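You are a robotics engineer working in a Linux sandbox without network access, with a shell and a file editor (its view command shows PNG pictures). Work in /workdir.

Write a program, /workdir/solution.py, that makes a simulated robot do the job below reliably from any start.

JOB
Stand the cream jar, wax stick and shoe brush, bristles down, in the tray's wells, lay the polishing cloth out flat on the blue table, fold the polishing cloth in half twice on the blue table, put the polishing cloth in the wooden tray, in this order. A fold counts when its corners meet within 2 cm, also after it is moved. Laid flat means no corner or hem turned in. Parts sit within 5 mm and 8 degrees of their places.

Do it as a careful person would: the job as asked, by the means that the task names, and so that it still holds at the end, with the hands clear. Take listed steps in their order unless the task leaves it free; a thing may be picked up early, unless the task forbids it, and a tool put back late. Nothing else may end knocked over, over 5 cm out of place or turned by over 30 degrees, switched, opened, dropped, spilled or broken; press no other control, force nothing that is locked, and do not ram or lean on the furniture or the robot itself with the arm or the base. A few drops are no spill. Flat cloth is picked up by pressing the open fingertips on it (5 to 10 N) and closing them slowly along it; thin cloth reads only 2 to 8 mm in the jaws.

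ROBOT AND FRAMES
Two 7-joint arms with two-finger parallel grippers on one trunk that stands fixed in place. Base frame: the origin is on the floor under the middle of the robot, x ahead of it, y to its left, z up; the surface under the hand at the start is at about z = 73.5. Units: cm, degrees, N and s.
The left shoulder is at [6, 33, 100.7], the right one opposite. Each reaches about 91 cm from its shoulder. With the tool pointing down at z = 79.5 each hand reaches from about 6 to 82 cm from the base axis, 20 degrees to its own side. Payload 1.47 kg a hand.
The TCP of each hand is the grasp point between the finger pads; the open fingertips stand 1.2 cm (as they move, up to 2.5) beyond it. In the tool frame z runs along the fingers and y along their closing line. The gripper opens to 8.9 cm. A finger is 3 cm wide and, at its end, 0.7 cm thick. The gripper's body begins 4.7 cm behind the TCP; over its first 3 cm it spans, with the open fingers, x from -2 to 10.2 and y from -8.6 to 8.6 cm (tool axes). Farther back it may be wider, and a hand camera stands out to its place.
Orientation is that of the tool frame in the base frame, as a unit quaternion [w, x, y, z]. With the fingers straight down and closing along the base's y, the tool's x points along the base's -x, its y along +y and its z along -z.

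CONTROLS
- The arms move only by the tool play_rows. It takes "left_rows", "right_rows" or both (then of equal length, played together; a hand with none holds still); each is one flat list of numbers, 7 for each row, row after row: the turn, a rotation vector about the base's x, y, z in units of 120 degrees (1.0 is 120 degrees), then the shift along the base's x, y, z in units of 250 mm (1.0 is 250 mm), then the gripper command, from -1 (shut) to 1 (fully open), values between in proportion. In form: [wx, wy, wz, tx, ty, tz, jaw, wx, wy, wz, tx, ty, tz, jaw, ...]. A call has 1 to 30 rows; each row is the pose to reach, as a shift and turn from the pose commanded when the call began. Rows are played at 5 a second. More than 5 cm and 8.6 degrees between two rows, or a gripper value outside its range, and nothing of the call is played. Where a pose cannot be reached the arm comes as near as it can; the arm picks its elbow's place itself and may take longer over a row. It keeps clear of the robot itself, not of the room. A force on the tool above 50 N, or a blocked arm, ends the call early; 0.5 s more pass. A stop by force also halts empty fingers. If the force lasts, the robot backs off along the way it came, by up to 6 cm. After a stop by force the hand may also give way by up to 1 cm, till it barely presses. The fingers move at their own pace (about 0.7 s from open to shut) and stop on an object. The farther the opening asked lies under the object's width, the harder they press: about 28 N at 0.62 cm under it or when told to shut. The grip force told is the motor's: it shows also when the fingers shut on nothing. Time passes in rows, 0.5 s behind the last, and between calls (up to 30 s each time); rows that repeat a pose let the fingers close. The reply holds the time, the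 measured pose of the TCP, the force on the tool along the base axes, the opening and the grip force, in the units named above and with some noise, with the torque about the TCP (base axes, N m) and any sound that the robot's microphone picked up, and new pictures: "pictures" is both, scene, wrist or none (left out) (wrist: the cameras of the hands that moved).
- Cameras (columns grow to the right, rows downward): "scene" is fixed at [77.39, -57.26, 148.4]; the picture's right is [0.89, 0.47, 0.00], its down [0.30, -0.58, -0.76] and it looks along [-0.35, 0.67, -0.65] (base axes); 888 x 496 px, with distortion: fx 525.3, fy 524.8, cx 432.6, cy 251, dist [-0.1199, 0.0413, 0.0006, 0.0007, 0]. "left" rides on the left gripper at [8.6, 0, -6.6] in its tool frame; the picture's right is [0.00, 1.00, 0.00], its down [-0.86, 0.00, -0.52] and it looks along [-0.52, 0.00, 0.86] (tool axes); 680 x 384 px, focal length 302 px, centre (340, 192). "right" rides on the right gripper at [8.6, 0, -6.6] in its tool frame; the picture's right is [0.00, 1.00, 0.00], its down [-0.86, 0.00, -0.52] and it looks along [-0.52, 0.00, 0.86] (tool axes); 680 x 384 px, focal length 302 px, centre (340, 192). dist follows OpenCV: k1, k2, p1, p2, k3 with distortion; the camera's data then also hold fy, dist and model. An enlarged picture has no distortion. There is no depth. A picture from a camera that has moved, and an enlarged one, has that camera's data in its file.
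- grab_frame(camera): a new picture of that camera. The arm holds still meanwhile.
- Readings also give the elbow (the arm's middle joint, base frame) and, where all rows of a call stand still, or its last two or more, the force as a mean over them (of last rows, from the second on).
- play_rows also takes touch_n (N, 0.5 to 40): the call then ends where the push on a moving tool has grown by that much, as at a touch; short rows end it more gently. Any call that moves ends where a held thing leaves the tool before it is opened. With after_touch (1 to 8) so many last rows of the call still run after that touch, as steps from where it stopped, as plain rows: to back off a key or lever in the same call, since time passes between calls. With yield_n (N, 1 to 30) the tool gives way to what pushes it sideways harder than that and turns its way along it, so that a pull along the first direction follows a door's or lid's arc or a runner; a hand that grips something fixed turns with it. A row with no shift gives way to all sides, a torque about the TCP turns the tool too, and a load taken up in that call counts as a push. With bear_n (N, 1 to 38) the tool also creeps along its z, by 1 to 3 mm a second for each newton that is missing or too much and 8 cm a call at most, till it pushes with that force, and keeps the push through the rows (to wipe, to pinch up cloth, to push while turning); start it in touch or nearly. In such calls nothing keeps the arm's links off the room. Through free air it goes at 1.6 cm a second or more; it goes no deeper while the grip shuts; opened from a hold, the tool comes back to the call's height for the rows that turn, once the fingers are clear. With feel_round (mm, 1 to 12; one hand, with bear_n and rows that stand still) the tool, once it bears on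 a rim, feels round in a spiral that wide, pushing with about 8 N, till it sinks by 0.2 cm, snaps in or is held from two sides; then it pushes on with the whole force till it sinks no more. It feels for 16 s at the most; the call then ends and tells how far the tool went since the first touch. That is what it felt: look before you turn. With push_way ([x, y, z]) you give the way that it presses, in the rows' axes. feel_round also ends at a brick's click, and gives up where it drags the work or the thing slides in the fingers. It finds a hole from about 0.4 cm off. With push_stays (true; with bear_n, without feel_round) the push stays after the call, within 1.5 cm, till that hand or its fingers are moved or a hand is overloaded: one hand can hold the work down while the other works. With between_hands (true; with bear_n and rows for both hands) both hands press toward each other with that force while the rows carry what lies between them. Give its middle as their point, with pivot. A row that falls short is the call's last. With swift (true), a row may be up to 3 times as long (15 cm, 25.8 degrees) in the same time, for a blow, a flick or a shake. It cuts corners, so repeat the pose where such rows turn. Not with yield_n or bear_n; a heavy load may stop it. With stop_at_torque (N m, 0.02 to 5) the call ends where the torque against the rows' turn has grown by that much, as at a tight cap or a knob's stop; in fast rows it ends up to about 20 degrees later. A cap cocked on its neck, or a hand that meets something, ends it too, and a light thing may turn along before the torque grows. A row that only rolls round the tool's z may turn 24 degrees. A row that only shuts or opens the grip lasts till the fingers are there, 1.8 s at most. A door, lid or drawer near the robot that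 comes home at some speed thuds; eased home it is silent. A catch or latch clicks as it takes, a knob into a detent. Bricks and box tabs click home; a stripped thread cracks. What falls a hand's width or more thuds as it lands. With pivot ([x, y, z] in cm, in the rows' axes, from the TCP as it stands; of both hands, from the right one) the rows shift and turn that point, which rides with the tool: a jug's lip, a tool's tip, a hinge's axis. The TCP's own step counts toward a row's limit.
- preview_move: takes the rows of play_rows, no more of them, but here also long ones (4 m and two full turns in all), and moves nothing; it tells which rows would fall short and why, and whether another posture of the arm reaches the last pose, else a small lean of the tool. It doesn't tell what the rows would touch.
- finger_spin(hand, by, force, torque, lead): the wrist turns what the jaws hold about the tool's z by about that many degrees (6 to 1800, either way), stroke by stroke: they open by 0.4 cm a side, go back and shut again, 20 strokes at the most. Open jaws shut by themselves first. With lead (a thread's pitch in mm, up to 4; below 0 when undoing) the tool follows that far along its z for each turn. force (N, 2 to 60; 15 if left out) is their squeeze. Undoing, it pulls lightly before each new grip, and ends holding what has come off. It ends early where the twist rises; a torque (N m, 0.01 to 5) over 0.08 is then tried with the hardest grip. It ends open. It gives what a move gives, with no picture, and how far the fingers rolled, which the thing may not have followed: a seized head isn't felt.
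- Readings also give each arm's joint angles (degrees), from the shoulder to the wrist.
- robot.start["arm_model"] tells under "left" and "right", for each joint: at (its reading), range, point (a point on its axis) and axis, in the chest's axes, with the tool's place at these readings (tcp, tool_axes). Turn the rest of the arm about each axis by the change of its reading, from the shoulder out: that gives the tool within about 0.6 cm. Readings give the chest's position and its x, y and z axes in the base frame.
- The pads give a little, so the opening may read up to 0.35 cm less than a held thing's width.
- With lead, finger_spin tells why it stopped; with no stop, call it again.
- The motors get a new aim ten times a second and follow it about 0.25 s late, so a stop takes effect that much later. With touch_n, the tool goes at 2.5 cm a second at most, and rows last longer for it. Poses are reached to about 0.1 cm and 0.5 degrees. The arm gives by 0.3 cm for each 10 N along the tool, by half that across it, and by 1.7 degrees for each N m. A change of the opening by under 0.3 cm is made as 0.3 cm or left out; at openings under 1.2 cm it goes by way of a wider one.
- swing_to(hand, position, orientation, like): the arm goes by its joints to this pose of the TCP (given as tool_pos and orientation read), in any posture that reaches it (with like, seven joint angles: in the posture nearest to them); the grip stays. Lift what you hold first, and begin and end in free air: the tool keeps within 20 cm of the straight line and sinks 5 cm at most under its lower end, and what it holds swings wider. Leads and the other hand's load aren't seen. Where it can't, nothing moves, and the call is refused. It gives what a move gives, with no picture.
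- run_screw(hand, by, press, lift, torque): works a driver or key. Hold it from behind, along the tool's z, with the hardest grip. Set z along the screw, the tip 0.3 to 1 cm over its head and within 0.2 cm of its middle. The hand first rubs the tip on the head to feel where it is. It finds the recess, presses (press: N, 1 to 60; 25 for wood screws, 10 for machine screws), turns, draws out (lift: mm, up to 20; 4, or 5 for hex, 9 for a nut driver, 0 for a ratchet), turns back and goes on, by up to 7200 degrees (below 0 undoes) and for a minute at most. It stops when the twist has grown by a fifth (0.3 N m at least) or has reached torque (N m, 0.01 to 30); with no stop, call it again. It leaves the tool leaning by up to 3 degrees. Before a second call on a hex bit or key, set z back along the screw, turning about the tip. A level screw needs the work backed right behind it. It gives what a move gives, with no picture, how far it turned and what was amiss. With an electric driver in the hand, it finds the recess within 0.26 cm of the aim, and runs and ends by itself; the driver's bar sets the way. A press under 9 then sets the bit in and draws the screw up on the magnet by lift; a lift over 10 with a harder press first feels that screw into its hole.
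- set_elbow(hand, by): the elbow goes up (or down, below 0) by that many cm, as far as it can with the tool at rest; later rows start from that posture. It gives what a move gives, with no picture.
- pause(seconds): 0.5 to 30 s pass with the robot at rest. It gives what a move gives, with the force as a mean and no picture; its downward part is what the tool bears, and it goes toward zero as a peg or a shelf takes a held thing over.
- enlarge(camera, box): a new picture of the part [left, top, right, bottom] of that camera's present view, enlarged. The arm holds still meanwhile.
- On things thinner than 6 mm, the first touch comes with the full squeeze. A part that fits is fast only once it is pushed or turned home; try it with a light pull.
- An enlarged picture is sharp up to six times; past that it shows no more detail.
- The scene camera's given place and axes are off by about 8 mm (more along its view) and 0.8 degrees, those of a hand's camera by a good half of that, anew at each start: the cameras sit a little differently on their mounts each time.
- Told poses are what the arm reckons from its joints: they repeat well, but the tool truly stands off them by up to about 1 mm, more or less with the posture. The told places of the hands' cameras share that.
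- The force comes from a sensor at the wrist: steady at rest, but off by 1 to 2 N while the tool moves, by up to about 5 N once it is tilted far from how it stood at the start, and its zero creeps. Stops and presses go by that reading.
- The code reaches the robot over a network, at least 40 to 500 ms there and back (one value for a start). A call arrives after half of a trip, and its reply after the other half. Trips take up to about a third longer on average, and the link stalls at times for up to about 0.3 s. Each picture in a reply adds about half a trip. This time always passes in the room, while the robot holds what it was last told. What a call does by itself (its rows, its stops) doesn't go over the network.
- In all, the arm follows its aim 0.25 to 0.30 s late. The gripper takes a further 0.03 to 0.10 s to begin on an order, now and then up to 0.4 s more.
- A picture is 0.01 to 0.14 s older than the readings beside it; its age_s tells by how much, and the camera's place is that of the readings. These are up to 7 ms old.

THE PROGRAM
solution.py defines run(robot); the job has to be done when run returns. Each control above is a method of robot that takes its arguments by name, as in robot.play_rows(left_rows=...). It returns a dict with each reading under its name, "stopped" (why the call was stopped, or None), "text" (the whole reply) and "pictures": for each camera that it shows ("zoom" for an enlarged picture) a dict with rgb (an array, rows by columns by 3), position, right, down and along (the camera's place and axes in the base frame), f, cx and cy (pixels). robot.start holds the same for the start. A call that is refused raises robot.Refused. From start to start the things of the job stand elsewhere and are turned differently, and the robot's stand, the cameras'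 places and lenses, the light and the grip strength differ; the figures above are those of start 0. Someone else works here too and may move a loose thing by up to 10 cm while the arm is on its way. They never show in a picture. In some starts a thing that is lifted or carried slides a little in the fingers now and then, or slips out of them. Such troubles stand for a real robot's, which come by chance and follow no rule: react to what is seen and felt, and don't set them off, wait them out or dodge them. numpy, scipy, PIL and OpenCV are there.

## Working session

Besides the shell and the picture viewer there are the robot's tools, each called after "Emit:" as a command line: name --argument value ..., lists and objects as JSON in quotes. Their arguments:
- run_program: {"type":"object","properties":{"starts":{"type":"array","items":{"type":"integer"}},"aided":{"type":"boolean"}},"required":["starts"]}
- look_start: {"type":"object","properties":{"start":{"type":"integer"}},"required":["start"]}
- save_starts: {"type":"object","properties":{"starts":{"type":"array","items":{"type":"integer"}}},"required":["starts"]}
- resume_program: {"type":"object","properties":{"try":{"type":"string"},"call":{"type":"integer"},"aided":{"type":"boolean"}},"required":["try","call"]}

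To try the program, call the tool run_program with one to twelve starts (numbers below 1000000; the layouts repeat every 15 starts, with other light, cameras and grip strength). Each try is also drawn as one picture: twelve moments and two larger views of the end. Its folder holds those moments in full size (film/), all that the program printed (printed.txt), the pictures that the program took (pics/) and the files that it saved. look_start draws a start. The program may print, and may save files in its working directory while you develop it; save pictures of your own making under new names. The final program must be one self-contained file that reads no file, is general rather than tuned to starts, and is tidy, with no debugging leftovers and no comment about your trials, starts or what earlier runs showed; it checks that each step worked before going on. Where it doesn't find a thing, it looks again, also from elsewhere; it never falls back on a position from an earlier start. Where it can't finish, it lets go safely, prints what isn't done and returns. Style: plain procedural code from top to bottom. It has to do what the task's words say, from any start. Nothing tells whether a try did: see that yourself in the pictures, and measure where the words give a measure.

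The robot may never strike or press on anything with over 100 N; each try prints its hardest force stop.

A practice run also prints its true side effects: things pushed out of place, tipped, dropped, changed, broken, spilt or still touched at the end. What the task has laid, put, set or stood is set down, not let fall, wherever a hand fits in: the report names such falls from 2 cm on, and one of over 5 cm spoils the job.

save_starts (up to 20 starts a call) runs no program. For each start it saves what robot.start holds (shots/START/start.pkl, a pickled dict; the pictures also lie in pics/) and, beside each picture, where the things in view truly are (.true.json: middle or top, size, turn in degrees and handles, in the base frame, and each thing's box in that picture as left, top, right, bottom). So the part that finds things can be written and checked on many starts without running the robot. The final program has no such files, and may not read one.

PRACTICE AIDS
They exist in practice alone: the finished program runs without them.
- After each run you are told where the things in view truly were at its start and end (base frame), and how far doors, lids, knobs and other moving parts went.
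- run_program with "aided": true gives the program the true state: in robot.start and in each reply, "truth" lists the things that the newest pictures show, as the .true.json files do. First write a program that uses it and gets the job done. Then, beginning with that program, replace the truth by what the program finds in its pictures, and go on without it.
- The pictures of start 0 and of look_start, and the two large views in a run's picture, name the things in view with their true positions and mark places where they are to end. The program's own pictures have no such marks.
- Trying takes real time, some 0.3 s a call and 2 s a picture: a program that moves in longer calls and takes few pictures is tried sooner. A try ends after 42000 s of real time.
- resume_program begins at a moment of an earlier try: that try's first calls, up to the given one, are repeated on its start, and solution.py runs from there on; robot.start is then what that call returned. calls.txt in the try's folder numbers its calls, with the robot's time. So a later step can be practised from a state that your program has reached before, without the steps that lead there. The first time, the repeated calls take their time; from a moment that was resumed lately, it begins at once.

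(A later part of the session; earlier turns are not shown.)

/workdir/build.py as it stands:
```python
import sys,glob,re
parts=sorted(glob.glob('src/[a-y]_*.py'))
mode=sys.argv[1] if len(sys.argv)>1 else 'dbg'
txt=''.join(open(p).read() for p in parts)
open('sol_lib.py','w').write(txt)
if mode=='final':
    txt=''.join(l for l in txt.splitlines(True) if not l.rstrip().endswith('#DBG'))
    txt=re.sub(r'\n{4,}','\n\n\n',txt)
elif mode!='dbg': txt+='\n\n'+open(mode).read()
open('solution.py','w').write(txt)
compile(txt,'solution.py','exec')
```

```bash
cd /workdir && cat src/c_items.py
```

```text
# ---------------------------------------------------------------- getting to know the place

def look_down():
    """Pictures of the whole table from above, one from each hand."""
    move({hand: [raised(hand, 18.0), view_pose((62.0, SIDE[hand] * 20.0), 42.0)] for hand in HANDS},
         step=4.8, widths=dict.fromkeys(HANDS, FULL_OPEN), settle=2)
    return [take_picture(hand) for hand in HANDS]


def free_spot(pictures, near, radius):
    """The spot closest to this one with so much bare blue table all round it, or None."""
    grid = map_points(*S["table"], 0.5, 0.0)
    blue = np.any([sample(colours(picture)["blue"], project(picture, grid)) > 0.5 for picture in pictures], 0)
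    room = 0.5 * ndimage.distance_transform_edt(np.pad(ndimage.median_filter(blue, 3), 1))[1:-1, 1:-1]
    spots = grid[room >= radius][:, :2]
    return spots[np.argmin(length(spots - near))] if len(spots) else None


def feel_table(spot):
    """Measure the table's height by touching it."""
    travel({"right": pose(at_height(spot, 6.0), 0.0)})
    if touch_down("right", 8.0):
        S["now"] = S["robot"].pause(seconds=0.5)
        S["z"] = tcp("right")[2] - tip_length(FULL_OPEN) - 0.03 * max(force("right")[2], 0.0)
    note('table z', S["z"], force("right"))  #DBG


def survey():
    """Find the table and the tray, and see how the cameras sit on the hands."""
    move({hand: [raised(hand, 30.0), pose(at_height((46.0, SIDE[hand] * 25.0), 33.0), 0.0)] for hand in HANDS},
         step=4.8, settle=0)
    pictures = look_down()
    S["cast"] = {picture["hand"]: measure_cast(picture) for picture in pictures}
    S["table"] = measure_table(pictures)
    if S["table"] is None:
        return False
    spot = free_spot(pictures, (45.0, -20.0), 7.0)
    if spot is not None:
        feel_table(spot)
    S["tray"] = search_tray(pictures)
    for hand, views in (("left", [((2, -2), 18.5, -90, 10), ((1, -2), 11.0, 0, 15)]),
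                        ("right", [((2, -10), 20.0, 90, 31), ((-2, -7), 11.5, 40, 20)])):
        park(OTHER[hand])
        for offset, height, heading, pitch in views:
            travel({hand: reaching(hand, at_height(S["tray"][:2] + offset, height), heading, pitch * way(heading))})
            pictures.append(take_picture(hand))
    S["tray"], quality = fit_tray(pictures, S["tray"], calibrate=True, reaches=(12, 8, 5, 3, 2, 2))
    S["table"] = measure_table(pictures[:2])
    note('survey', S["tray"], quality, S["mount"], S["table"].ravel(), S["cast"])  #DBG
    return quality > 0.3


def refresh_tray(pictures):
    """Check that the tray is where it was, else find it anew; tells whether it is seen."""
    tray, quality = fit_tray(pictures, S["tray"])
    note('tray', tray, quality)  #DBG
    if quality < 0.45:
        tray, quality = fit_tray(pictures, search_tray(pictures), reaches=(10, 6, 4, 2.5, 2))
        note('tray anew', tray, quality)  #DBG
    if quality >= 0.45:
        S["tray"] = tray
    return quality >= 0.45


# ---------------------------------------------------------------- room among the things

def gap_to(name, frame, points):
    """The distance of each point from a thing; below zero inside it."""
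    thing = THINGS[name]
    local = np.abs((points - middle_of(name, frame)) @ frame[1])
    if name == "shoe brush":
        beyond = local - np.array([thing["span"], thing["width"], thing["height"]]) / 2
    else:
        beyond = np.c_[length(local[:, :2]) - thing["width"] / 2, local[:, 2] - thing["height"] / 2]
    return length(np.maximum(beyond, 0)) + np.minimum(beyond.max(1), 0)


def clearance(points, name):
    """The least room that these points have from the tray, the other things and the surroundings."""
    gaps = [gap_to(other, frame, points) for other, frame in S["frames"].items() if other != name]
    floor = points[:, 2] - S["z"] - TRAY_HEIGHT * over_tray(points, 0.4)
    return min(np.min(gap) for gap in [*gaps, floor + 0.6, -np.max(intrusions(points), 0)])


def in_cloth(points, pictures):
    """Which points lie before the cloth in all pictures that show them, and so may lie in it."""
    inside, seen = points[:, 2] < S["z"] + 9.0, False
    for picture in pictures:
        pixels = project(picture, points)
        shown = sample(picture["clear"], pixels) > 0.5
        inside = inside & (~shown | (sample(colours(picture)["cloth"], pixels) > 0.3))
        seen = seen | shown
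    return inside & seen


# ---------------------------------------------------------------- standing the things in the wells
# A hold is a thing's frame in the axes of the tool that grips it.

def well_frame(name):
    return on_tray(WELLS[name], TRAY_FLOOR), about(UP, S["tray"][2] + 90.0)


def hold_of(frame, hand_pose):
    axes = tool_axes(*hand_pose[1:])
    return (frame[0] - hand_pose[0]) @ axes, axes.T @ frame[1]


def frame_of(hold, hand_pose):
    return in_base(hold[0], hand_pose), tool_axes(*hand_pose[1:]) @ hold[1]


def pose_for(hand, hold, frame, turn=0.0):
    """The hand's pose that brings what it holds to this frame, turned about the vertical."""
    axes = about(UP, turn) @ frame[1] @ hold[1].T
    return pose(frame[0] - axes @ hold[0], *heading_and_lean(axes, outward(hand, frame[0])))


def squared(name, hold):
    """The hold once the closing fingers have turned and centred the thing between them."""
    axes = hold[1]
    up = unit(axes[:, 2] * [1, 0, 1])
    long = np.cross([0, 1, 0], up)
    long = long * np.sign(long @ axes[:, 0]) if name == "shoe brush" else long
    axes = np.c_[long, np.cross(up, long), up]
    grip = placed(UP * THINGS[name]["grip"], hold) * [1, 0, 1]
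    return grip - up * THINGS[name]["grip"], axes


def grasp_pose(name, frame, heading, pitch, roll):
    """The pose at which the fingertips grip the thing, high enough to stay above the tray's rim."""
    lean = pitch * way(heading) + roll * way(heading + 90)
    axes, grip = tool_axes(heading, lean), placed(UP * THINGS[name]["grip"], frame)
    lowest = 2.25 if frame[1][2, 2] > 0.7 else 0.3
    depth = (grip[2] - S["z"] - lowest - 1.5 * abs(axes[2, 0])) / -axes[2, 2]
    return pose(grip + (depth - tip_length(THINGS[name]["width"])) * axes[:, 2], heading, lean)


def strain(hand, hand_pose):
    """A cost for poses near the end of the arm's reach or of the wrist's roll."""
    spare = min(spare_reach(hand, hand_pose), spare_reach(hand, shifted(hand_pose, 5 * UP)))
    if spare < 0.4:
        return np.inf
    return max(0.0, 2.5 - spare) + max(0.0, abs(hand_pose[1] - outward(hand, hand_pose[0])) - 100) / 25


def best_turn(hand, name, hold, goal):
    """The turn of the thing at its goal that suits the hand best, with its cost."""
    width = THINGS[name]["width"] + 1.4
    points = np.vstack([finger_points(width), body_points(width)])
    options = []
    for turn in range(0, 360, 180 if name == "shoe brush" else 30):
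        hand_pose = pose_for(hand, hold, goal, turn)
        room = clearance(in_base(points, hand_pose), name)
        options.append((strain(hand, hand_pose) + (np.inf if room < 0.3 else 6 * max(0.0, 0.8 - room))
                        + 0.5 * abs(way(hand_pose[1] - S["tray"][2])[0]), turn))
    return min(options)


def plan_grasp(name, frame, pictures):
    """The best hand, grasp and opening for the thing, and a spot to set it down first if need be; or None."""
    upright, best, placing = frame[1][2, 2] > 0.7, (np.inf, None), {}
    along = angle_of(frame[1][:, 0 if upright else 2])
    spot = free_spot(pictures, S["tray"][:2] + [0.0, -20.0], 7.0)
    for hand in HANDS:
        for heading in along + np.arange(0, 360, 15 if upright and name != "shoe brush" else 180):
            heading = nearest_turn(heading, outward(hand, frame[0]))
            for pitch, roll in product(range(-30, 31, 10) if upright else (-55, -45, 45, 55), range(-20, 21, 4)):
                hand_pose = grasp_pose(name, frame, heading, pitch, roll)
                cost = strain(hand, hand_pose) + (pitch / 18) ** 2 + abs(roll) / 2
                if cost >= best[0]:
                    continue
                if (hand, pitch) not in placing:
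                    hold = squared(name, hold_of(frame, hand_pose))
                    placing[hand, pitch] = best_turn(hand, name, hold, well_frame(name))[0] if upright else np.inf
                direct = abs(roll) <= 4 and placing[hand, pitch] < 8
                cost += placing[hand, pitch] if direct else np.inf if spot is None else 8
                for extra in (2.4, 1.4):
                    width = THINGS[name]["width"] + extra
                    fingers, body = (np.vstack([in_base(points, shifted(hand_pose, lift * UP)) for lift in lifts])
                                     for points, lifts in ((finger_points(width), (0, 2)), (body_points(width), (0,))))
                    room = min(clearance(fingers, name), clearance(body, name) - 0.3)
                    pushed = np.max(intrusions(body + 8 * UP))
                    total = (cost + 2.4 - extra + (np.inf if room < 0.2 else 4 * max(0.0, 0.8 - room))
                             + 0.5 * max(pushed, 0.0)
                             + 30 * in_cloth(fingers, pictures).mean() + 10 * in_cloth(body, pictures).mean())
                    if total < best[0]:
                        best = (total, (hand, (heading, pitch, roll), width, None if direct else spot))
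    note('plan', name, best)  #DBG
    return best[1]


def look_closely(hand, name, frame):
    """The thing's frame as the hand's camera now sees it, or None; also the picture."""
    picture = take_picture(hand)
    seen, quality = fit_standing(name, [picture], frame)
    note('close', name, seen[0], angle_of(seen[1][:, 0]), quality, tr(name, 'centre'), tr(name, 'yaw'))  #DBG
    if quality < 0.38:
        S["misses"].append(frame[0])
        seen = search_thing(name, [picture], least=0.6)
    return seen, picture


def pick_up(name, frame, pictures):
    """Grip the thing; gives the hand, its hold and where to set it down first, or None."""
    thing = THINGS[name]
    for _ in range(3):
        plan = plan_grasp(name, frame, pictures)
        if plan is None:
            return None
        hand, (heading, pitch, roll), width, spot = plan
        park(OTHER[hand])
        planned = frame
        for height in (thing["height"] + 4.0, thing["height"] - 1.0):
            if name == "shoe brush":
                heading = nearest_turn(angle_of(frame[1][:, 0]), heading, 180.0)
            hover = shifted(grasp_pose(name, frame, heading, pitch, roll), height * UP)
            if height > thing["height"]:
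                travel({hand: reaching(hand, *hover, spare=0.3)}, {hand: width})
            else:
                go(hand, hover, step=2.0, settle=2)
            frame, picture = look_closely(hand, name, frame)
            if frame is None:
                return None
            if length(frame[0] - planned[0]) > 1.5:
                pictures = [*pictures, picture]
                break
        else:
            break
    else:
        return None
    if name == "shoe brush":
        heading = nearest_turn(angle_of(frame[1][:, 0]), heading, 180.0)
    grasp = grasp_pose(name, frame, heading, pitch, roll)
    if go(hand, shifted(grasp, (thing["height"] - 1.5) * UP), grasp, step=0.5, touch_n=6.0) \
            and tcp(hand)[2] > grasp[0][2] + 0.5:
        return None
    set_jaws({hand: thing["width"] - 1.0}, rows=5, wait=3)
    note('gripped', opening(hand), S["now"][hand + "_grip_force"], force(hand))  #DBG
    if not holds(hand, name):
        set_jaws({hand: width})
        return None
    gripped = frame if abs(roll) > 4 else frame_of(squared(name, hold_of(frame, pose_now(hand))), pose_now(hand))
    seen, quality = fit_thing(name, [take_picture(hand)], gripped, np.append(way(heading), 0.0), slack=0.4)
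    note('hold', seen[0] - gripped[0], quality, middle_of(name, seen), tr(name, 'centre'), tr(name, 'tilt'))  #DBG
    return hand, hold_of(seen if quality > 0.45 else gripped, pose_now(hand)), spot


def holds(hand, name):
    return -0.5 < opening(hand) - THINGS[name]["width"] < 0.35


def see_hold(hand, name, hold):
    """How the thing sits in the fingers now; also the picture, with the thing masked out."""
    picture = take_picture(hand)
    axes, frame = axes_now(hand), frame_of(hold, pose_now(hand))
    same = fit_thing(name, [picture], frame, axes.T[0], slack=0.15)
    seen, quality = fit_thing(name, [picture], frame, axes.T[[0, 2]], axes.T[1], slack=0.6)
    picture["clear"] &= ~hull_mask(picture, placed(np.vstack(THINGS[name]["parts"]), frame), 10)
    note('see_hold', 'same', same[0][0] - frame[0], same[1], 'free', seen[0] - frame[0], np.degrees(np.arcsin(seen[1][:, 2] @ axes[:, 0] - frame[1][:, 2] @ axes[:, 0])), quality, 'TRUE', np.array(tr(name, 'centre') or [0, 0, 0]) - middle_of(name, frame), tr(name, 'tilt'))  #DBG
    return hold, picture


def carry(hand, name, hold, target, pictures):
    """Lift the thing over what is in its way and bring the hand to the target; tells whether it came along."""
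    start = pose_now(hand)
    foot, end = frame_of(hold, start)[0], frame_of(hold, target)[0]
    ring = circle((0, 0), THINGS[name]["span"] / 2 + 2.5, 12)
    track = (np.linspace(foot[:2], end[:2], 20)[:, None] + ring).reshape(-1, 2)
    for height in np.arange(TRAY_HEIGHT + 1.2, 11.0):
        points = np.c_[track, np.full(len(track), S["z"] + height - 0.8)]
        if clearance(points, name) > 0.3 and not in_cloth(points, pictures).any():
            break
    note('carry at', height)  #DBG
    lifted = reaching(hand, start[0] + (S["z"] + height - foot[2]) * UP, *start[1:], spare=0.3)
    over = reaching(hand, target[0] + max(0.0, S["z"] + height - end[2]) * UP, *target[1:], spare=0.3)
    return not (go(hand, lifted, step=1.5, settle=0) or not holds(hand, name)
                or go(hand, over, target, step=2.5, settle=2) or not holds(hand, name))


def lower_into(hand, target, depth):
    """Lower the thing from this depth over the target, feeling round for the well; tells whether it is in."""
    for offset in [np.zeros(2), *circle((0, 0), 0.2, 6), *circle((0, 0), 0.4, 8)]:
        aim = shifted(target, np.append(offset, 0.0))
        go(hand, shifted(aim, depth * UP), step=1.0)
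        go(hand, shifted(aim, -0.3 * UP), step=0.25, touch_n=3.0)
        note('lower', offset, tcp(hand)[2] - target[0][2], force(hand), S["now"][hand + "_torque"], opening(hand))  #DBG
        if tcp(hand)[2] - target[0][2] < 1.0:
            return True
        go(hand, shifted(pose_now(hand), 0.5 * UP), step=1.0, settle=0)
    return False


def put_in_well(hand, name, hold, pictures):
    """Carry the held thing to its well and stand it there."""
    rim = TRAY_HEIGHT - TRAY_FLOOR
    for _ in range(3):
        cost, turn = best_turn(hand, name, hold, well_frame(name))
        target = pose_for(hand, hold, well_frame(name), turn)
        if not carry(hand, name, hold, shifted(target, (rim + 1.5) * UP), pictures):
            return
        hold, picture = see_hold(hand, name, hold)
        refresh_tray([picture])
        aim = pose_for(hand, hold, well_frame(name), turn)
        if length(aim[0] - target[0]) < 1.5 and lower_into(hand, aim, rim + 0.5):
            return


def put_on_table(hand, name, hold, spot, pictures):
    """Stand the held thing on this spot, from where it can be taken with a better grasp."""
    goal = (at_height(spot, 0.0), np.eye(3))
    target = pose_for(hand, hold, goal, best_turn(hand, name, hold, goal)[1])
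    if carry(hand, name, hold, shifted(target, 2.0 * UP), pictures):
        touch_down(hand, 2.6)


def let_go(hand, width):
    set_jaws({hand: width}, rows=3)
    go(hand, raised(hand, 13.0), step=1.5)


def stands_in_well(name, pictures):
    frame, quality = fit_standing(name, pictures, well_frame(name), [0.4], hidden=2.0)
    note('in well', name, frame[0] - well_frame(name)[0], quality, tr(name, 'centre'), tr(name, 'tilt'))  #DBG
    return quality > 0.3 and length(frame[0] - well_frame(name)[0]) < 0.5


def stand_in_well(name):
    """Find the thing, carry it to its well and check that it stands there."""
    for _ in range(5):
        pictures = look_down()
        refresh_tray(pictures)
        for other in THINGS:
            frame = well_frame(other) if other in S["stood"] else search_thing(other, pictures)
            S["frames"].pop(other, None)
            S["frames"].update({} if frame is None else {other: frame})
        if name not in S["frames"]:
            continue
        picked = pick_up(name, S["frames"][name], pictures)
        if picked is None:
            continue
        hand, hold, spot = picked
        if spot is None:
            put_in_well(hand, name, hold, pictures)
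        else:
            put_on_table(hand, name, hold, spot, pictures)
        let_go(hand, THINGS[name]["width"] + 1.4)
        if spot is None and stands_in_well(name, [take_picture(hand)]):
            S["stood"].append(name)
            return True
    return False
```

```bash
cd /workdir && cat src/d_cloth.py src/e_spread.py src/y_main.py
```

```text
# ---------------------------------------------------------------- seeing the cloth

def tray_mask(picture):
    corners = rectangle((0, 0), np.array(TRAY_SIZE) + 1.0)
    return hull_mask(picture, np.vstack([on_tray(corners, 0.0), on_tray(corners, 6.5)]))


def cloth_outline(pictures, height=0.2):
    """The outline of the cloth on the table, anticlockwise, with a point every 0.2 cm; or None."""
    grid = map_points(S["table"][0] - 4, S["table"][1] + 4, 0.1, height)
    inside, seen = True, False
    for picture in pictures:
        pixels = project(picture, grid)
        shown = sample(picture["clear"], pixels) > 0.99
        plain = over_table(grid, -1.5) & (sample(tray_mask(picture), pixels) < 0.01)
        cloth = np.where(plain, sample(colours(picture)["not blue"], pixels), sample(picture["cloth"], pixels))
        inside = inside & (~shown | (cloth > 0.5))
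        seen = seen | shown
    mask = cv2.morphologyEx((inside & seen).astype(np.uint8), cv2.MORPH_OPEN, np.ones((3, 3), np.uint8))
    contours = cv2.findContours(mask, cv2.RETR_EXTERNAL, cv2.CHAIN_APPROX_NONE)[0]
    contour = max(contours, key=cv2.contourArea, default=None)
    if contour is None or cv2.contourArea(contour) < 3000:
        return None
    points = ndimage.gaussian_filter1d(grid[contour[:, 0, 1], contour[:, 0, 0], :2], 1.5, axis=0, mode="wrap")
    points = points if area(points) > 0 else points[::-1]
    run = np.append(0, np.cumsum(length(np.roll(points, -1, 0) - points)))
    return np.stack([np.interp(np.arange(0, run[-1], 0.2), run[:-1], own, period=run[-1]) for own in points.T], 1)


def cross(a, b):
    return a[..., 0] * b[..., 1] - a[..., 1] * b[..., 0]


def area(polygon):
    return cross(polygon, np.roll(polygon, -1, 0)).sum() / 2


def straight_run(points):
    """How far these outline points go on nearly straight, in cm."""
    for count in range(10, min(len(points), 170), 3):
        aside = cross(points[3:count] - points[3], unit(points[count] - points[3]))
        if np.abs(aside).max() > 0.15 + 0.008 * count:
            break
    return 0.2 * count


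def outline_corners(line):
    """The outline's jutting points, each with its tip, the ways of its two legs and how like a corner it is."""
    before, after = unit(np.roll(line, 10, 0) - line), unit(np.roll(line, -10, 0) - line)
    bend = 180 - np.degrees(np.arctan2(cross(after, before), (after * before).sum(1))) % 360
    corners = []
    for index in np.flatnonzero((bend == ndimage.maximum_filter1d(bend, 17, mode="wrap")) & (bend > 30)):
        ahead = np.roll(line, -index, 0)
        sides = ahead, np.roll(ahead[::-1], 1, 0)
        legs = [unit(side[12:18].mean(0) - side[3:9].mean(0)) for side in sides]
        angle = np.degrees(np.arctan2(cross(*legs), legs[0] @ legs[1])) % 360
        starts = [side[3:9].mean(0) for side in sides]
        tip = starts[0] + legs[0] * cross(starts[1] - starts[0], legs[1]) / max(cross(*legs), 0.2)
        runs = [straight_run(side) for side in sides]
        likeness = (np.exp(-((angle - 88) / 22) ** 2) * np.exp(-(length(tip - line[index]) / 0.7) ** 2)
                    * np.prod(np.clip(np.array(runs) / 8, 0, 1) ** 0.5))
        corners.append({"index": index, "tip": tip if length(tip - line[index]) < 1 else line[index], "legs": legs,
                        "angle": angle, "runs": runs, "likeness": likeness})
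    return corners


# ---------------------------------------------------------------- handling the cloth

PINCH_WIDTH = 3.5


def lane():
    """The y of the middle of the free table beside the tray."""
    (_, right), (_, left) = S["table"]
    sides = on_tray(rectangle((0, 0), TRAY_SIZE))[:, 1]
    return (right + sides.min()) / 2 if sides.min() - right > left - sides.max() else (left + sides.max()) / 2


def look_at_cloth(middle=None):
    """Pictures from both hands, looking down on the free part of the table."""
    middle = np.array([57.0, lane()] if middle is None else middle)
    views = {hand: reaching(hand, *view_pose(middle + [-5.0, SIDE[hand] * 13.0], 40.0)) for hand in HANDS}
    move({hand: [raised(hand, 12.0), views[hand]] for hand in HANDS}, step=4.8,
         widths=dict.fromkeys(HANDS, FULL_OPEN), settle=2)
    pictures = [take_picture(hand) for hand in HANDS]
    note('LOOK', cloth_truth())  #DBG
    return pictures
def cloth_truth():  #DBG
    t = tr('polishing cloth')  #DBG
    return (t['own_corners'], t['lies_open'], t['top_z']) if t else None  #DBG
def snap(tag):  #DBG
    S['truth'] = S['robot'].grab_frame(camera='scene').get('truth', []); note('snap', tag, cloth_truth(), *[(tcp(h), opening(h), force(h)) for h in HANDS])  #DBG
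def dump(tag, **k):  #DBG
    pickle.dump({'S': {k: v for k, v in S.items() if k not in ('robot', 'now')}, **{a: [{x: y for x, y in p.items() if x in ('hand', 'width', 'rgb', 'f', 'centre', 'told_place', 'told_axes')} for p in b] if a == 'pictures' else b for a, b in k.items()}}, open('d%03d_%s.pkl' % (S['calls'], tag), 'wb'))  #DBG


def depth_inside(line, point):
    return cv2.pointPolygonTest(line.astype(np.float32), (float(point[0]), float(point[1])), True)


def pinch_pose(spot, heading, pitch=0.0, width=PINCH_WIDTH):
    """The pose at which the fingertips rest on the table at this spot."""
    lean = pitch * way(heading)
    axes = tool_axes(heading, lean)
    return pose(at_height(spot, 0.0) - tip_length(width) * axes[:, 2] - np.sign(axes[2, 0]) * -1.2 * axes[:, 0]
                * (abs(pitch) > 1), heading, lean)


def pinch_spot(line, corner, heading, width=PINCH_WIDTH):
    """The spot nearest to an outline's corner where both fingertips rest on the cloth, or None."""
    across = (width / 2 + 0.35) * way(heading + 90)
    inward = angle_of(corner["legs"][0]) + corner["angle"] / 2
    for distance in np.arange(1.5, 5.6, 0.25):
        for aside in (0, -15, 15, -30, 30):
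            spot = corner["tip"] + distance * way(inward + aside)
            if min(depth_inside(line, spot + across), depth_inside(line, spot - across)) >= 0.9:
                return spot
    return None


def hand_points(hand_pose, width=PINCH_WIDTH):
    return in_base(np.vstack([finger_points(width), body_points(width)]), hand_pose)


def pinch_options(hand, line, corner):
    """Ways for this hand to pinch the cloth at an outline's corner, each with its cost."""
    options = []
    for heading in angle_of(corner["legs"][0]) + np.arange(0, 360, 45):
        heading = nearest_turn(heading, outward(hand, corner["tip"]))
        spot = pinch_spot(line, corner, heading)
        if spot is None or not over_table(spot, -2.5):
            continue
        for pitch in sorted(range(-20, 21, 5), key=abs):
            hand_pose = pinch_pose(spot, heading, pitch)
            cost = strain(hand, hand_pose) + abs(pitch) / 6 + length(spot - corner["tip"]) / 2
            if cost < np.inf and clearance(hand_points(hand_pose), None) > 0.4:
                options.append((cost, hand_pose))
                break
    return sorted(options, key=lambda option: option[0])


def pinch(grasps, width=PINCH_WIDTH, clear_height=7.0, push=7.0):
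    """Press the open fingertips on the cloth and close them slowly; tells whether all hands hold it."""
    travel({hand: reaching(hand, *shifted(own, clear_height * UP), spare=0.3) for hand, own in grasps.items()},
           dict.fromkeys(grasps, width))
    move({hand: [shifted(own, 2.0 * UP)] for hand, own in grasps.items()}, step=0.5, settle=0, touch_n=6.0)
    for hand, own in grasps.items():
        go(hand, shifted(own, -0.5 * UP), step=0.25, settle=0, touch_n=3.0)
    note('touched', *[(tcp(h) - grasps[h][0], force(h)) for h in grasps])  #DBG
    widths = [width, width, *np.linspace(width, 0.0, 9)[1:], 0.0, 0.0]
    play({hand: [[0, 0, 0, 0, 0, (tip_length(w) - tip_length(width) - 0.03 * push) / 25, jaw_command(w)]
                 for w in widths] for hand in grasps})
    S["width"].update(dict.fromkeys(grasps, 0.0))
    note('closed', *[(opening(h), S['now'][h + '_grip_force'], force(h)) for h in grasps])  #DBG
    move({hand: [shifted(pose_now(hand), 1.5 * UP)] for hand in grasps}, step=0.75)
    note('lifted', *[(opening(h), S['now'][h + '_grip_force'], force(h)) for h in grasps], cloth_truth())  #DBG
    return all(holds_cloth(hand) for hand in grasps)


def holds_cloth(hand):
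    return opening(hand) > 0.08


def release(hands, width=PINCH_WIDTH + 0.5):
    """Set the pinched cloth down, open the fingers and lift them off it."""
    for hand in hands:
        touch_down(hand, tcp(hand)[2] - S["z"] - tip_length(0.0) + 0.3, push=2.0, step=0.25)
    move({hand: [shifted(pose_now(hand), 0.2 * UP)] for hand in hands}, settle=0)
    set_jaws(dict.fromkeys(hands, width), rows=4, wait=1)
    move({hand: [raised(hand, 8.0)] for hand in hands}, step=2.0, settle=0)


def pair_poses(middle, height, gap, headings):
    """Poses of both hands, side by side at this gap, with the fingertips at this height."""
    return {hand: reaching(hand, at_height(np.array(middle) + [0.0, SIDE[hand] * gap / 2], height + tip_length(0.0)),
                           headings[hand], spare=0.5) for hand in HANDS}


def hang_and_lay():
    """Lift the cloth by both pinches, draw it taut and lay it out over the table's near edge."""
    between = (tcp("left") - tcp("right"))[:2]
    gap, turn = length(between), 90.0 - angle_of(between)
    headings = {hand: float(np.clip(pose_now(hand)[1] + turn, -100, 100)) for hand in HANDS}
    near, y = S["table"][0][0], lane()
    middle = (tcp("left") + tcp("right"))[:2] / 2
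    lifted = {hand: reaching(hand, tcp(hand) + [min(0.0, 60.0 - middle[0]) / 2, 0.0, 14.0], *pose_now(hand)[1:]) for hand in HANDS}
    high = pair_poses((near + 8.0, y), 33.0, gap, headings)
    front = pair_poses((near - 6.0, y), 33.0, gap, headings)
    move({hand: [lifted[hand], high[hand], front[hand]] for hand in HANDS}, step=3.0)
    snap('hung')  #DBG
    if gap < 40:
        move({hand: [own] for hand, own in pair_poses((near - 6.0, y), 33.0, 40.0, headings).items()},
             step=0.2, settle=0, touch_n=2.5)
    snap('taut')  #DBG
    gap = length(tcp("left") - tcp("right")) - 0.5
    path = [pair_poses((x, y), height, gap, headings)
            for x, height in ((near - 6.0, 14.0), (near + 6.0, 9.0), (near + 26.0, 4.0), (near + 33.0, 1.0))]
    move({hand: [own[hand] for own in path] for hand in HANDS}, step=2.5)
    snap('laid')  #DBG
    release(HANDS)
    return gap


def lift_and_lay(hand):
    """Lift the cloth by one pinch till it hangs free and draw it out along the table."""
    near, y = S["table"][0][0], lane()
    heading = float(np.clip(pose_now(hand)[1], -90, 90))
    lifted = reaching(hand, tcp(hand) + [min(0.0, 60.0 - tcp(hand)[0]) / 2, 0.0, 14.0], *pose_now(hand)[1:])
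    path = [reaching(hand, at_height((x, y), height + tip_length(0.0)), heading, spare=0.5)
            for x, height in ((near + 10.0, 38.0), (near - 6.0, 38.0), (near - 6.0, 14.0), (near + 6.0, 9.0),
                              (near + 30.0, 4.0), (near + 38.0, 1.5))]
    go(hand, lifted, *path, step=3.0)
    release([hand])


def choose_pinches(line):
    """The pinches that promise to open the cloth most: two if the hands can reach them, else one."""
    corners = sorted(outline_corners(line), key=lambda corner: -corner["likeness"] + corner["angle"] / 500)[:7]
    for corner in corners:
        corner["options"] = {hand: pinch_options(hand, line, corner) for hand in HANDS}
        corner["worth"] = 6 * corner["likeness"] + (150 - corner["angle"]) / 40
    best = (-np.inf, None)
    for corner, hand in product(corners, HANDS):
        for cost, hand_pose in corner["options"][hand][:1]:
            best = max(best, (corner["worth"] - cost - 8, {hand: hand_pose}), key=lambda choice: choice[0])
    for a, b in product(corners, corners):
        between = a["tip"] - b["tip"]
        span = length(between)
        if span < 12 or between[1] < -0.3 * span:
            continue
        edge = any(min(a["runs"][k], b["runs"][1 - k]) > 15 and a["legs"][k] @ between < -0.9 * span for k in (0, 1))
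        worth = a["worth"] + b["worth"] + 6 * (edge and 26 < span < 31.5) - 2 * max(0.0, span - 32)
        for (left_cost, left), (right_cost, right) in product(a["options"]["left"], b["options"]["right"]):
            turn = 90 - angle_of(between)
            score = worth - left_cost - right_cost - abs(turn) / 60 - (abs(left[1] + turn) + abs(right[1] + turn)) / 150
            if score > best[0] and length(hand_points(left)[:, None] - hand_points(right)).min() > 4.0:
                best = (score, {"left": left, "right": right})
    note('choose', best)  #DBG
    return best[1]


def square_corners(line):
    """The cloth's four corners if it lies out flat, else None."""
    corners = [corner for corner in outline_corners(line) if corner["angle"] < 125]
    if len(corners) != 4:
        return None
    tips = np.array([corner["tip"] for corner in corners])
    sides = length(tips - np.roll(tips, 1, 0))
    note('square', sides, area(line), [round(c['angle']) for c in corners])  #DBG
    return tips if sides.min() > CLOTH_SIZE - 1.3 and area(line) > 0.955 * CLOTH_SIZE ** 2 else None


def spread_cloth():
    """Hang and lay the cloth till it lies flat; gives its corners, or None."""
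    middle = (66.0, lane())
    for _ in range(5):
        pictures = look_at_cloth(middle)
        middle = None
        line = cloth_outline(pictures)
        if line is None:
            continue
        corners = square_corners(line)
        grasps = None if corners is not None else choose_pinches(line)
        dump('spread', pictures=pictures, line=line, grasps=grasps, truth=cloth_truth())  #DBG
        if corners is not None:
            return corners
        if grasps is None:
            continue
        park(*[hand for hand in HANDS if hand not in grasps])
        pinch(grasps)
        holding = [hand for hand in grasps if holds_cloth(hand)]
        if len(holding) == 2:
            hang_and_lay()
        elif holding:
            park(OTHER[holding[0]])
            lift_and_lay(holding[0])
    return None


# ---------------------------------------------------------------- the job

def begin(robot):
    S.update(robot=robot, now=robot.start, z=73.5, width=dict.fromkeys(HANDS, FULL_OPEN), frames={}, stood=[],
             table=None, misses=[],
             mount=dict.fromkeys(HANDS, np.zeros(6)), cast=dict.fromkeys(HANDS, np.zeros(2)))


def run(robot):
    begin(robot)
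    if not survey():
        print("Not done: the blue table or the tray was not found.")
        return
    for name in THINGS:
        if not stand_in_well(name):
            print("Not done:", name)
    pickle.dump({k: v for k, v in S.items() if k not in ('robot', 'now')}, open('state.pkl', 'wb'))  #DBG
    print(spread_cloth())
    pickle.dump({k: v for k, v in S.items() if k not in ('robot', 'now')}, open('state.pkl', 'wb'))  #DBG
```

```bash
cd /workdir && python3 build.py && ls runs | tail -12
```

```text
007_start0
007_start1
007_start3
007_start6
008_start12
008_start14
008_start18
008_start2
008_start21
008_start4
008_start8
008_start9
```

Emit:
run_program --starts '[3,0,14,8,12]' --aided true

```text
start 3: the program ran to its end; ended at 432 s after 172 calls; force stops 0; side effects: none; picture: runs/009_start3/film.png
truly, at the start (base frame, cm): shoe brush middle [75.7, -3.3, 75.2], turned -40.0 degrees; cream jar middle [71.9, -20.2, 75.5], turned 167.0 degrees; wax stick middle [52.4, -11.0, 76.4], turned 103.0 degrees; polishing cloth middle [67.2, -18.1, 75.4], its own corners [[65.7, -7.0, 73.6], [68.6, -16.3, 73.6], [76.6, -29.5, 74.0], [58.5, -17.2, 73.7]], 29% lying open; blue table top [59.0, -9.5, 73.5], turned 0.0 degrees; wooden tray top [48.5, 10.0, 74.1], turned -90.0 degrees; wooden tray middle [52.0, 10.0, 74.8], turned -90.0 degrees; small punch middle [39.8, 30.0, 76.5], turned -90.0 degrees; small punch middle [35.4, 30.0, 76.5], turned -90.0 degrees; small punch middle [44.2, 30.0, 76.5], turned -90.0 degrees; medium punch middle [48.6, 30.0, 76.5], turned -90.0 degrees; medium punch middle [37.6, 34.0, 76.5], turned -90.0 degrees; medium punch middle [33.2, 34.0, 76.5], turned -90.0 degrees; large punch middle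 [42.0, 34.0, 76.5], turned -90.0 degrees; medium punch middle [46.4, 34.0, 76.5], turned -90.0 degrees; punch rack middle [42.0, 32.0, 74.6], turned -90.0 degrees
truly, at the end (base frame, cm): shoe brush middle [61.8, 14.7, 75.8], turned -90.0 degrees; cream jar middle [61.8, 7.1, 76.1], turned -118.0 degrees; wax stick middle [61.8, 2.1, 77.0], turned 14.0 degrees; polishing cloth middle [61.7, -21.9, 73.9], its own corners [[65.7, -35.6, 74.0], [47.4, -35.2, 73.8], [50.4, -13.2, 73.6], [65.2, -10.5, 77.2]], 68% lying open; blue table top [59.0, -9.5, 73.5], turned 0.0 degrees; wooden tray top [48.5, 10.0, 74.1], turned -90.0 degrees; first strap end middle [62.2, -48.3, 82.2], turned to 125.0 degrees (shut 0.0, open 125.0); ninth strap end middle [58.6, -48.8, 82.3], turned to 125.0 degrees (shut 0.0, open 125.0); moulded upper middle [61.2, -52.1, 78.1], turned 0.0 degrees; toe rest middle [60.3, -52.0, 75.3], turned 0.0 degrees; wooden tray middle [52.0, 10.0, 74.8], turned -90.0 degrees; filled outsole middle [78.0, -56.0, 74.2], turned -90.0 degrees; medium punch middle [48.6, 30.0, 76.5], turned -90.0 degrees
truly, parts that move: first strap end turns from 0 (shut) to 125 (open) degrees: 125 at the start, 125 to 125 on the way, 125 at the end; ninth strap end turns from 0 (shut) to 125 (open) degrees: 125 at the start, 125 to 125 on the way, 125 at the end; second strap end turns from 0 (shut) to 125 (open) degrees: 125 at the start, 125 to 125 on the way, 125 at the end; eighth strap end turns from 0 (shut) to 125 (open) degrees: 125 at the start, 125 to 125 on the way, 125 at the end; third strap end turns from 0 (shut) to 125 (open) degrees: 125 at the start, 125 to 125 on the way, 125 at the end; seventh strap end turns from 0 (shut) to 125 (open) degrees: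 125 at the start, 125 to 125 on the way, 125 at the end; sixth strap end turns from 0 (shut) to 125 (open) degrees: 125 at the start, 125 to 125 on the way, 125 at the end; fifth strap end turns from 0 (shut) to 125 (open) degrees: 125 at the start, 125 to 125 on the way, 125 at the end
None

start 0: the program ran to its end; ended at 375 s after 169 calls; force stops 0; side effects: none; picture: runs/009_start0/film.png
truly, at the start (base frame, cm): shoe brush middle [71.0, 24.0, 75.2], turned -90.0 degrees; cream jar middle [75.2, 15.1, 75.5], turned -47.0 degrees; wax stick middle [76.1, 22.1, 76.4], turned -179.0 degrees; polishing cloth middle [77.2, -7.7, 75.4], its own corners [[71.5, 2.2, 73.6], [76.1, -6.4, 73.6], [88.1, -13.0, 70.6], [70.2, -8.4, 73.8]], 25% lying open; blue table top [59.0, 0.5, 73.5], turned 0.0 degrees; wooden tray top [48.5, 20.0, 74.1], turned -90.0 degrees; guide plate middle [29.0, 59.5, 75.3], turned -90.0 degrees; top plate middle [37.2, 59.5, 75.8], turned -90.0 degrees; rib rest middle [29.0, 59.5, 74.1], turned -90.0 degrees; die base middle [46.5, 59.5, 78.6], turned -90.0 degrees; medium punch middle [33.2, 44.0, 76.5], turned -90.0 degrees; medium punch middle [37.6, 44.0, 76.5], turned -90.0 degrees; large punch middle [42.0, 44.0, 76.5], turned -90.0 degrees; small punch middle [35.4, 40.0, 76.5], turned -90.0 degrees; medium punch middle [46.4, 44.0, 76.5], turned -90.0 degrees; small punch middle [39.8, 40.0, 76.5], turned -90.0 degrees
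truly, at the end (base frame, cm): shoe brush middle [61.9, 24.8, 75.8], turned -91.0 degrees; cream jar middle [61.8, 16.8, 76.1], turned -136.0 degrees; wax stick middle [61.7, 12.0, 77.0], turned 104.0 degrees; polishing cloth middle [60.8, -10.4, 73.8], its own corners [[47.7, 4.0, 74.9], [66.8, -0.2, 73.7], [66.1, -24.3, 74.1], [47.6, -24.3, 73.6]], 78% lying open; blue table top [59.0, 0.5, 73.5], turned 0.0 degrees; wooden tray top [48.5, 20.0, 74.1], turned -90.0 degrees; moulded upper middle [61.2, -42.1, 78.1], turned 0.0 degrees; toe rest middle [60.3, -42.0, 75.3], turned 0.0 degrees; wooden tray middle [52.0, 19.9, 74.8], turned -90.0 degrees; filled outsole middle [78.0, -46.0, 74.2], turned -90.0 degrees; medium punch middle [48.6, 40.0, 76.5], turned -90.0 degrees
truly, parts that move: eighth strap end turns from 0 (shut) to 125 (open) degrees: 125 at the start, 125 to 125 on the way, 125 at the end; seventh strap end turns from 0 (shut) to 125 (open) degrees: 125 at the start, 125 to 125 on the way, 125 at the end; sixth strap end turns from 0 (shut) to 125 (open) degrees: 125 at the start, 125 to 125 on the way, 125 at the end; ninth strap end turns from 0 (shut) to 125 (open) degrees: 125 at the start, 125 to 125 on the way, 125 at the end; first strap end turns from 0 (shut) to 125 (open) degrees: 125 at the start, 125 to 125 on the way, 125 at the end; second strap end turns from 0 (shut) to 125 (open) degrees: 125 at the start, 125 to 125 on the way, 125 at the end; third strap end turns from 0 (shut) to 125 (open) degrees: 125 at the start, 125 to 125 on the way, 125 at the end; fourth strap end turns from 0 (shut) to 125 (open) degrees: 125 at the start, 125 to 125 on the way, 125 at the end
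None

start 14: the program ran to its end; ended at 493 s after 195 calls; force stops 0; side effects: none; picture: runs/009_start14/film.png
truly, at the start (base frame, cm): shoe brush middle [73.4, 25.8, 75.2], turned -177.0 degrees; cream jar middle [74.3, 32.4, 75.5], turned 174.0 degrees; wax stick middle [66.2, -4.9, 76.4], turned 50.0 degrees; polishing cloth middle [75.0, 0.0, 75.8], its own corners [[72.2, 10.0, 73.6], [72.5, -1.1, 73.6], [84.3, -7.2, 75.3], [70.6, 2.5, 73.7]], 17% lying open; blue table top [59.0, 5.5, 73.5], turned 0.0 degrees; wooden tray top [48.5, 25.0, 74.1], turned -90.0 degrees; guide plate middle [29.0, 64.5, 75.3], turned -90.0 degrees; top plate middle [37.2, 64.5, 75.8], turned -90.0 degrees; medium punch middle [33.2, 49.0, 76.5], turned -90.0 degrees; medium punch middle [37.6, 49.0, 76.5], turned -90.0 degrees; small punch middle [35.4, 45.0, 76.5], turned -90.0 degrees; large punch middle [42.0, 49.0, 76.5], turned -90.0 degrees; small punch middle [39.8, 45.0, 76.5], turned -90.0 degrees; die base middle [46.5, 64.5, 78.6], turned -90.0 degrees; eighth strap end middle [58.6, -40.2, 82.3], turned to 125.0 degrees (shut 0.0, open 125.0); medium punch middle [46.4, 49.0, 76.5], turned -90.0 degrees
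truly, at the end (base frame, cm): shoe brush middle [61.8, 29.9, 75.8], turned -90.0 degrees; cream jar middle [61.8, 21.9, 76.1], turned 174.0 degrees; wax stick middle [41.0, -26.9, 74.6], turned 69.0 degrees; polishing cloth middle [58.3, -5.2, 73.8], its own corners [[45.2, 10.3, 73.7], [44.1, -19.2, 73.9], [64.0, -18.5, 74.0], [65.0, 7.1, 74.9]], 81% lying open; blue table top [59.0, 5.5, 73.5], turned 0.0 degrees; wooden tray top [48.5, 25.0, 74.1], turned -90.0 degrees; second strap end middle [64.5, -33.3, 82.2], turned to 125.0 degrees (shut 0.0, open 125.0); third strap end middle [67.0, -33.7, 82.2], turned to 125.0 degrees (shut 0.0, open 125.0); first strap end middle [62.2, -33.3, 82.2], turned to 125.0 degrees (shut 0.0, open 125.0); ninth strap end middle [58.6, -33.8, 82.3], turned to 125.0 degrees (shut 0.0, open 125.0); fourth strap end middle [68.9, -36.2, 82.2], turned to 125.0 degrees (shut 0.0, open 125.0); moulded upper middle [61.2, -37.1, 78.1], turned 0.0 degrees; fifth strap end middle [67.5, -38.8, 82.2], turned to 125.0 degrees (shut 0.0, open 125.0); toe rest middle [60.3, -37.0, 75.3], turned 0.0 degrees; sixth strap end middle [65.4, -40.2, 82.2], turned to 125.0 degrees (shut 0.0, open 125.0); seventh strap end middle [62.9, -40.6, 82.2], turned to 125.0 degrees (shut 0.0, open 125.0)
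truly, parts that move: eighth strap end turns from 0 (shut) to 125 (open) degrees: 125 at the start, 125 to 125 on the way, 125 at the end; ninth strap end turns from 0 (shut) to 125 (open) degrees: 125 at the start, 125 to 125 on the way, 125 at the end; first strap end turns from 0 (shut) to 125 (open) degrees: 125 at the start, 125 to 125 on the way, 125 at the end; second strap end turns from 0 (shut) to 125 (open) degrees: 125 at the start, 125 to 125 on the way, 125 at the end; third strap end turns from 0 (shut) to 125 (open) degrees: 125 at the start, 125 to 125 on the way, 125 at the end; seventh strap end turns from 0 (shut) to 125 (open) degrees: 125 at the start, 125 to 125 on the way, 125 at the end; sixth strap end turns from 0 (shut) to 125 (open) degrees: 125 at the start, 125 to 125 on the way, 125 at the end; fourth strap end turns from 0 (shut) to 125 (open) degrees: 125 at the start, 125 to 125 on the way, 125 at the end
Not done: wax stick
None

start 8: the program ran to its end; ended at 414 s after 185 calls; force stops 0; side effects: none; picture: runs/009_start8/film.png
truly, at the start (base frame, cm): shoe brush middle [74.1, 33.0, 75.2], turned 0.0 degrees; cream jar middle [76.7, 25.4, 75.5], turned 70.0 degrees; wax stick middle [67.9, -3.2, 76.4], turned -76.0 degrees; polishing cloth middle [75.5, -14.8, 75.8], its own corners [[79.1, -4.2, 73.8], [73.7, -15.1, 73.6], [82.7, -23.8, 74.2], [74.1, -9.1, 75.7]], 17% lying open; blue table top [59.0, 0.5, 73.5], turned 0.0 degrees; wooden tray top [48.5, 20.0, 74.1], turned -90.0 degrees; top plate middle [37.2, 59.5, 75.8], turned -90.0 degrees; guide plate middle [29.0, 59.5, 75.3], turned -90.0 degrees; rib rest middle [29.0, 59.5, 74.1], turned -90.0 degrees; die base middle [46.5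, 59.5, 78.6], turned -90.0 degrees; medium punch middle [33.2, 44.0, 76.5], turned -90.0 degrees; medium punch middle [37.6, 44.0, 76.5], turned -90.0 degrees; large punch middle [42.0, 44.0, 76.5], turned -90.0 degrees; small punch middle [35.4, 40.0, 76.5], turned -90.0 degrees; medium punch middle [46.4, 44.0, 76.5], turned -90.0 degrees; small punch middle [39.8, 40.0, 76.5], turned -90.0 degrees
truly, at the end (base frame, cm): shoe brush middle [61.8, 24.8, 75.8], turned 90.0 degrees; cream jar middle [61.7, 16.9, 76.1], turned 70.0 degrees; wax stick middle [61.7, 12.2, 77.0], turned -167.0 degrees; polishing cloth middle [56.6, -10.8, 74.2], its own corners [[71.2, -13.9, 76.1], [50.4, -9.9, 74.4], [38.4, -16.4, 73.6], [49.6, -15.1, 75.5]], 36% lying open; blue table top [59.0, 0.5, 73.5], turned 0.0 degrees; wooden tray top [48.5, 20.0, 74.1], turned -90.0 degrees; small punch middle [35.4, 40.0, 76.5], turned -90.0 degrees; small punch middle [39.8, 40.0, 76.5], turned -90.0 degrees; medium punch middle [37.6, 44.0, 76.5], turned -90.0 degrees; medium punch middle [33.2, 44.0, 76.5], turned -90.0 degrees; second strap end middle [64.5, -38.3, 82.2], turned to 125.0 degrees (shut 0.0, open 125.0); small punch middle [44.2, 40.0, 76.5], turned -90.0 degrees; large punch middle [42.0, 44.0, 76.5], turned -90.0 degrees; first strap end middle [62.2, -38.3, 82.2], turned to 125.0 degrees (shut 0.0, open 125.0); medium punch middle [46.4, 44.0, 76.5], turned -90.0 degrees; medium punch middle [48.6, 40.0, 76.5], turned -90.0 degrees
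truly, parts that move: ninth strap end turns from 0 (shut) to 125 (open) degrees: 125 at the start, 125 to 125 on the way, 125 at the end; first strap end turns from 0 (shut) to 125 (open) degrees: 125 at the start, 125 to 125 on the way, 125 at the end; second strap end turns from 0 (shut) to 125 (open) degrees: 125 at the start, 125 to 125 on the way, 125 at the end; eighth strap end turns from 0 (shut) to 125 (open) degrees: 125 at the start, 125 to 125 on the way, 125 at the end; third strap end turns from 0 (shut) to 125 (open) degrees: 125 at the start, 125 to 125 on the way, 125 at the end; fourth strap end turns from 0 (shut) to 125 (open) degrees: 125 at the start, 125 to 125 on the way, 125 at the end; fifth strap end turns from 0 (shut) to 125 (open) degrees: 125 at the start, 125 to 125 on the way, 125 at the end; seventh strap end turns from 0 (shut) to 125 (open) degrees: 125 at the start, 125 to 125 on the way, 125 at the end
None

start 12: the program ran to its end; ended at 418 s after 191 calls; force stops 0; side effects: none; picture: runs/009_start12/film.png
truly, at the start (base frame, cm): shoe brush middle [76.9, -9.8, 75.2], turned -32.0 degrees; cream jar middle [72.2, 18.8, 75.5], turned -43.0 degrees; wax stick middle [74.6, 28.5, 76.4], turned -138.0 degrees; polishing cloth middle [67.2, -11.2, 75.8], its own corners [[68.8, 0.6, 74.0], [66.4, -11.3, 73.6], [74.5, -16.0, 73.6], [65.5, -5.5, 77.9]], 18% lying open; blue table top [59.0, 0.5, 73.5], turned 0.0 degrees; wooden tray top [48.5, 20.0, 74.1], turned -90.0 degrees; top plate middle [37.2, 59.5, 75.8], turned -90.0 degrees; guide plate middle [29.0, 59.5, 75.3], turned -90.0 degrees; ninth strap end middle [58.6, -38.8, 82.3], turned to 125.0 degrees (shut 0.0, open 125.0);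 medium punch middle [33.2, 44.0, 76.5], turned -90.0 degrees; medium punch middle [37.6, 44.0, 76.5], turned -90.0 degrees; die base middle [46.5, 59.5, 78.6], turned -90.0 degrees; first strap end middle [62.2, -38.3, 82.2], turned to 125.0 degrees (shut 0.0, open 125.0); large punch middle [42.0, 44.0, 76.5], turned -90.0 degrees; small punch middle [35.4, 40.0, 76.5], turned -90.0 degrees; medium punch middle [46.4, 44.0, 76.5], turned -90.0 degrees
truly, at the end (base frame, cm): shoe brush middle [61.7, 24.9, 75.8], turned -90.0 degrees; cream jar middle [61.8, 17.1, 76.1], turned -134.0 degrees; wax stick middle [61.9, 12.1, 77.0], turned -136.0 degrees; polishing cloth middle [60.8, -12.0, 73.8], its own corners [[65.1, 1.8, 74.1], [65.7, -24.0, 73.7], [48.1, -27.9, 74.0], [46.8, 1.6, 73.6]], 80% lying open; blue table top [59.0, 0.5, 73.5], turned 0.0 degrees; wooden tray top [48.5, 20.0, 74.1], turned -90.0 degrees; second strap end middle [64.5, -38.3, 82.2], turned to 125.0 degrees (shut 0.0, open 125.0); third strap end middle [67.0, -38.7, 82.2], turned to 125.0 degrees (shut 0.0, open 125.0); first strap end middle [62.2, -38.3, 82.2], turned to 125.0 degrees (shut 0.0, open 125.0); ninth strap end middle [58.6, -38.8, 82.3], turned to 125.0 degrees (shut 0.0, open 125.0); moulded upper middle [61.2, -42.1, 78.1], turned 0.0 degrees; toe rest middle [60.3, -42.0, 75.3], turned 0.0 degrees; wooden tray middle [52.0, 20.0, 74.8], turned -90.0 degrees; filled outsole middle [78.0, -46.0, 74.2], turned -90.0 degrees; leaflet middle [93.9, -57.0, 86.8], turned -90.0 degrees; medium punch middle [48.6, 40.0, 76.5], turned -90.0 degrees
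truly, parts that move: ninth strap end turns from 0 (shut) to 125 (open) degrees: 125 at the start, 125 to 125 on the way, 125 at the end; first strap end turns from 0 (shut) to 125 (open) degrees: 125 at the start, 125 to 125 on the way, 125 at the end; second strap end turns from 0 (shut) to 125 (open) degrees: 125 at the start, 125 to 125 on the way, 125 at the end; eighth strap end turns from 0 (shut) to 125 (open) degrees: 125 at the start, 125 to 125 on the way, 125 at the end; third strap end turns from 0 (shut) to 125 (open) degrees: 125 at the start, 125 to 125 on the way, 125 at the end; seventh strap end turns from 0 (shut) to 125 (open) degrees: 125 at the start, 125 to 125 on the way, 125 at the end; sixth strap end turns from 0 (shut) to 125 (open) degrees: 125 at the start, 125 to 125 on the way, 125 at the end; fourth strap end turns from 0 (shut) to 125 (open) degrees: 125 at the start, 125 to 125 on the way, 125 at the end
None
```

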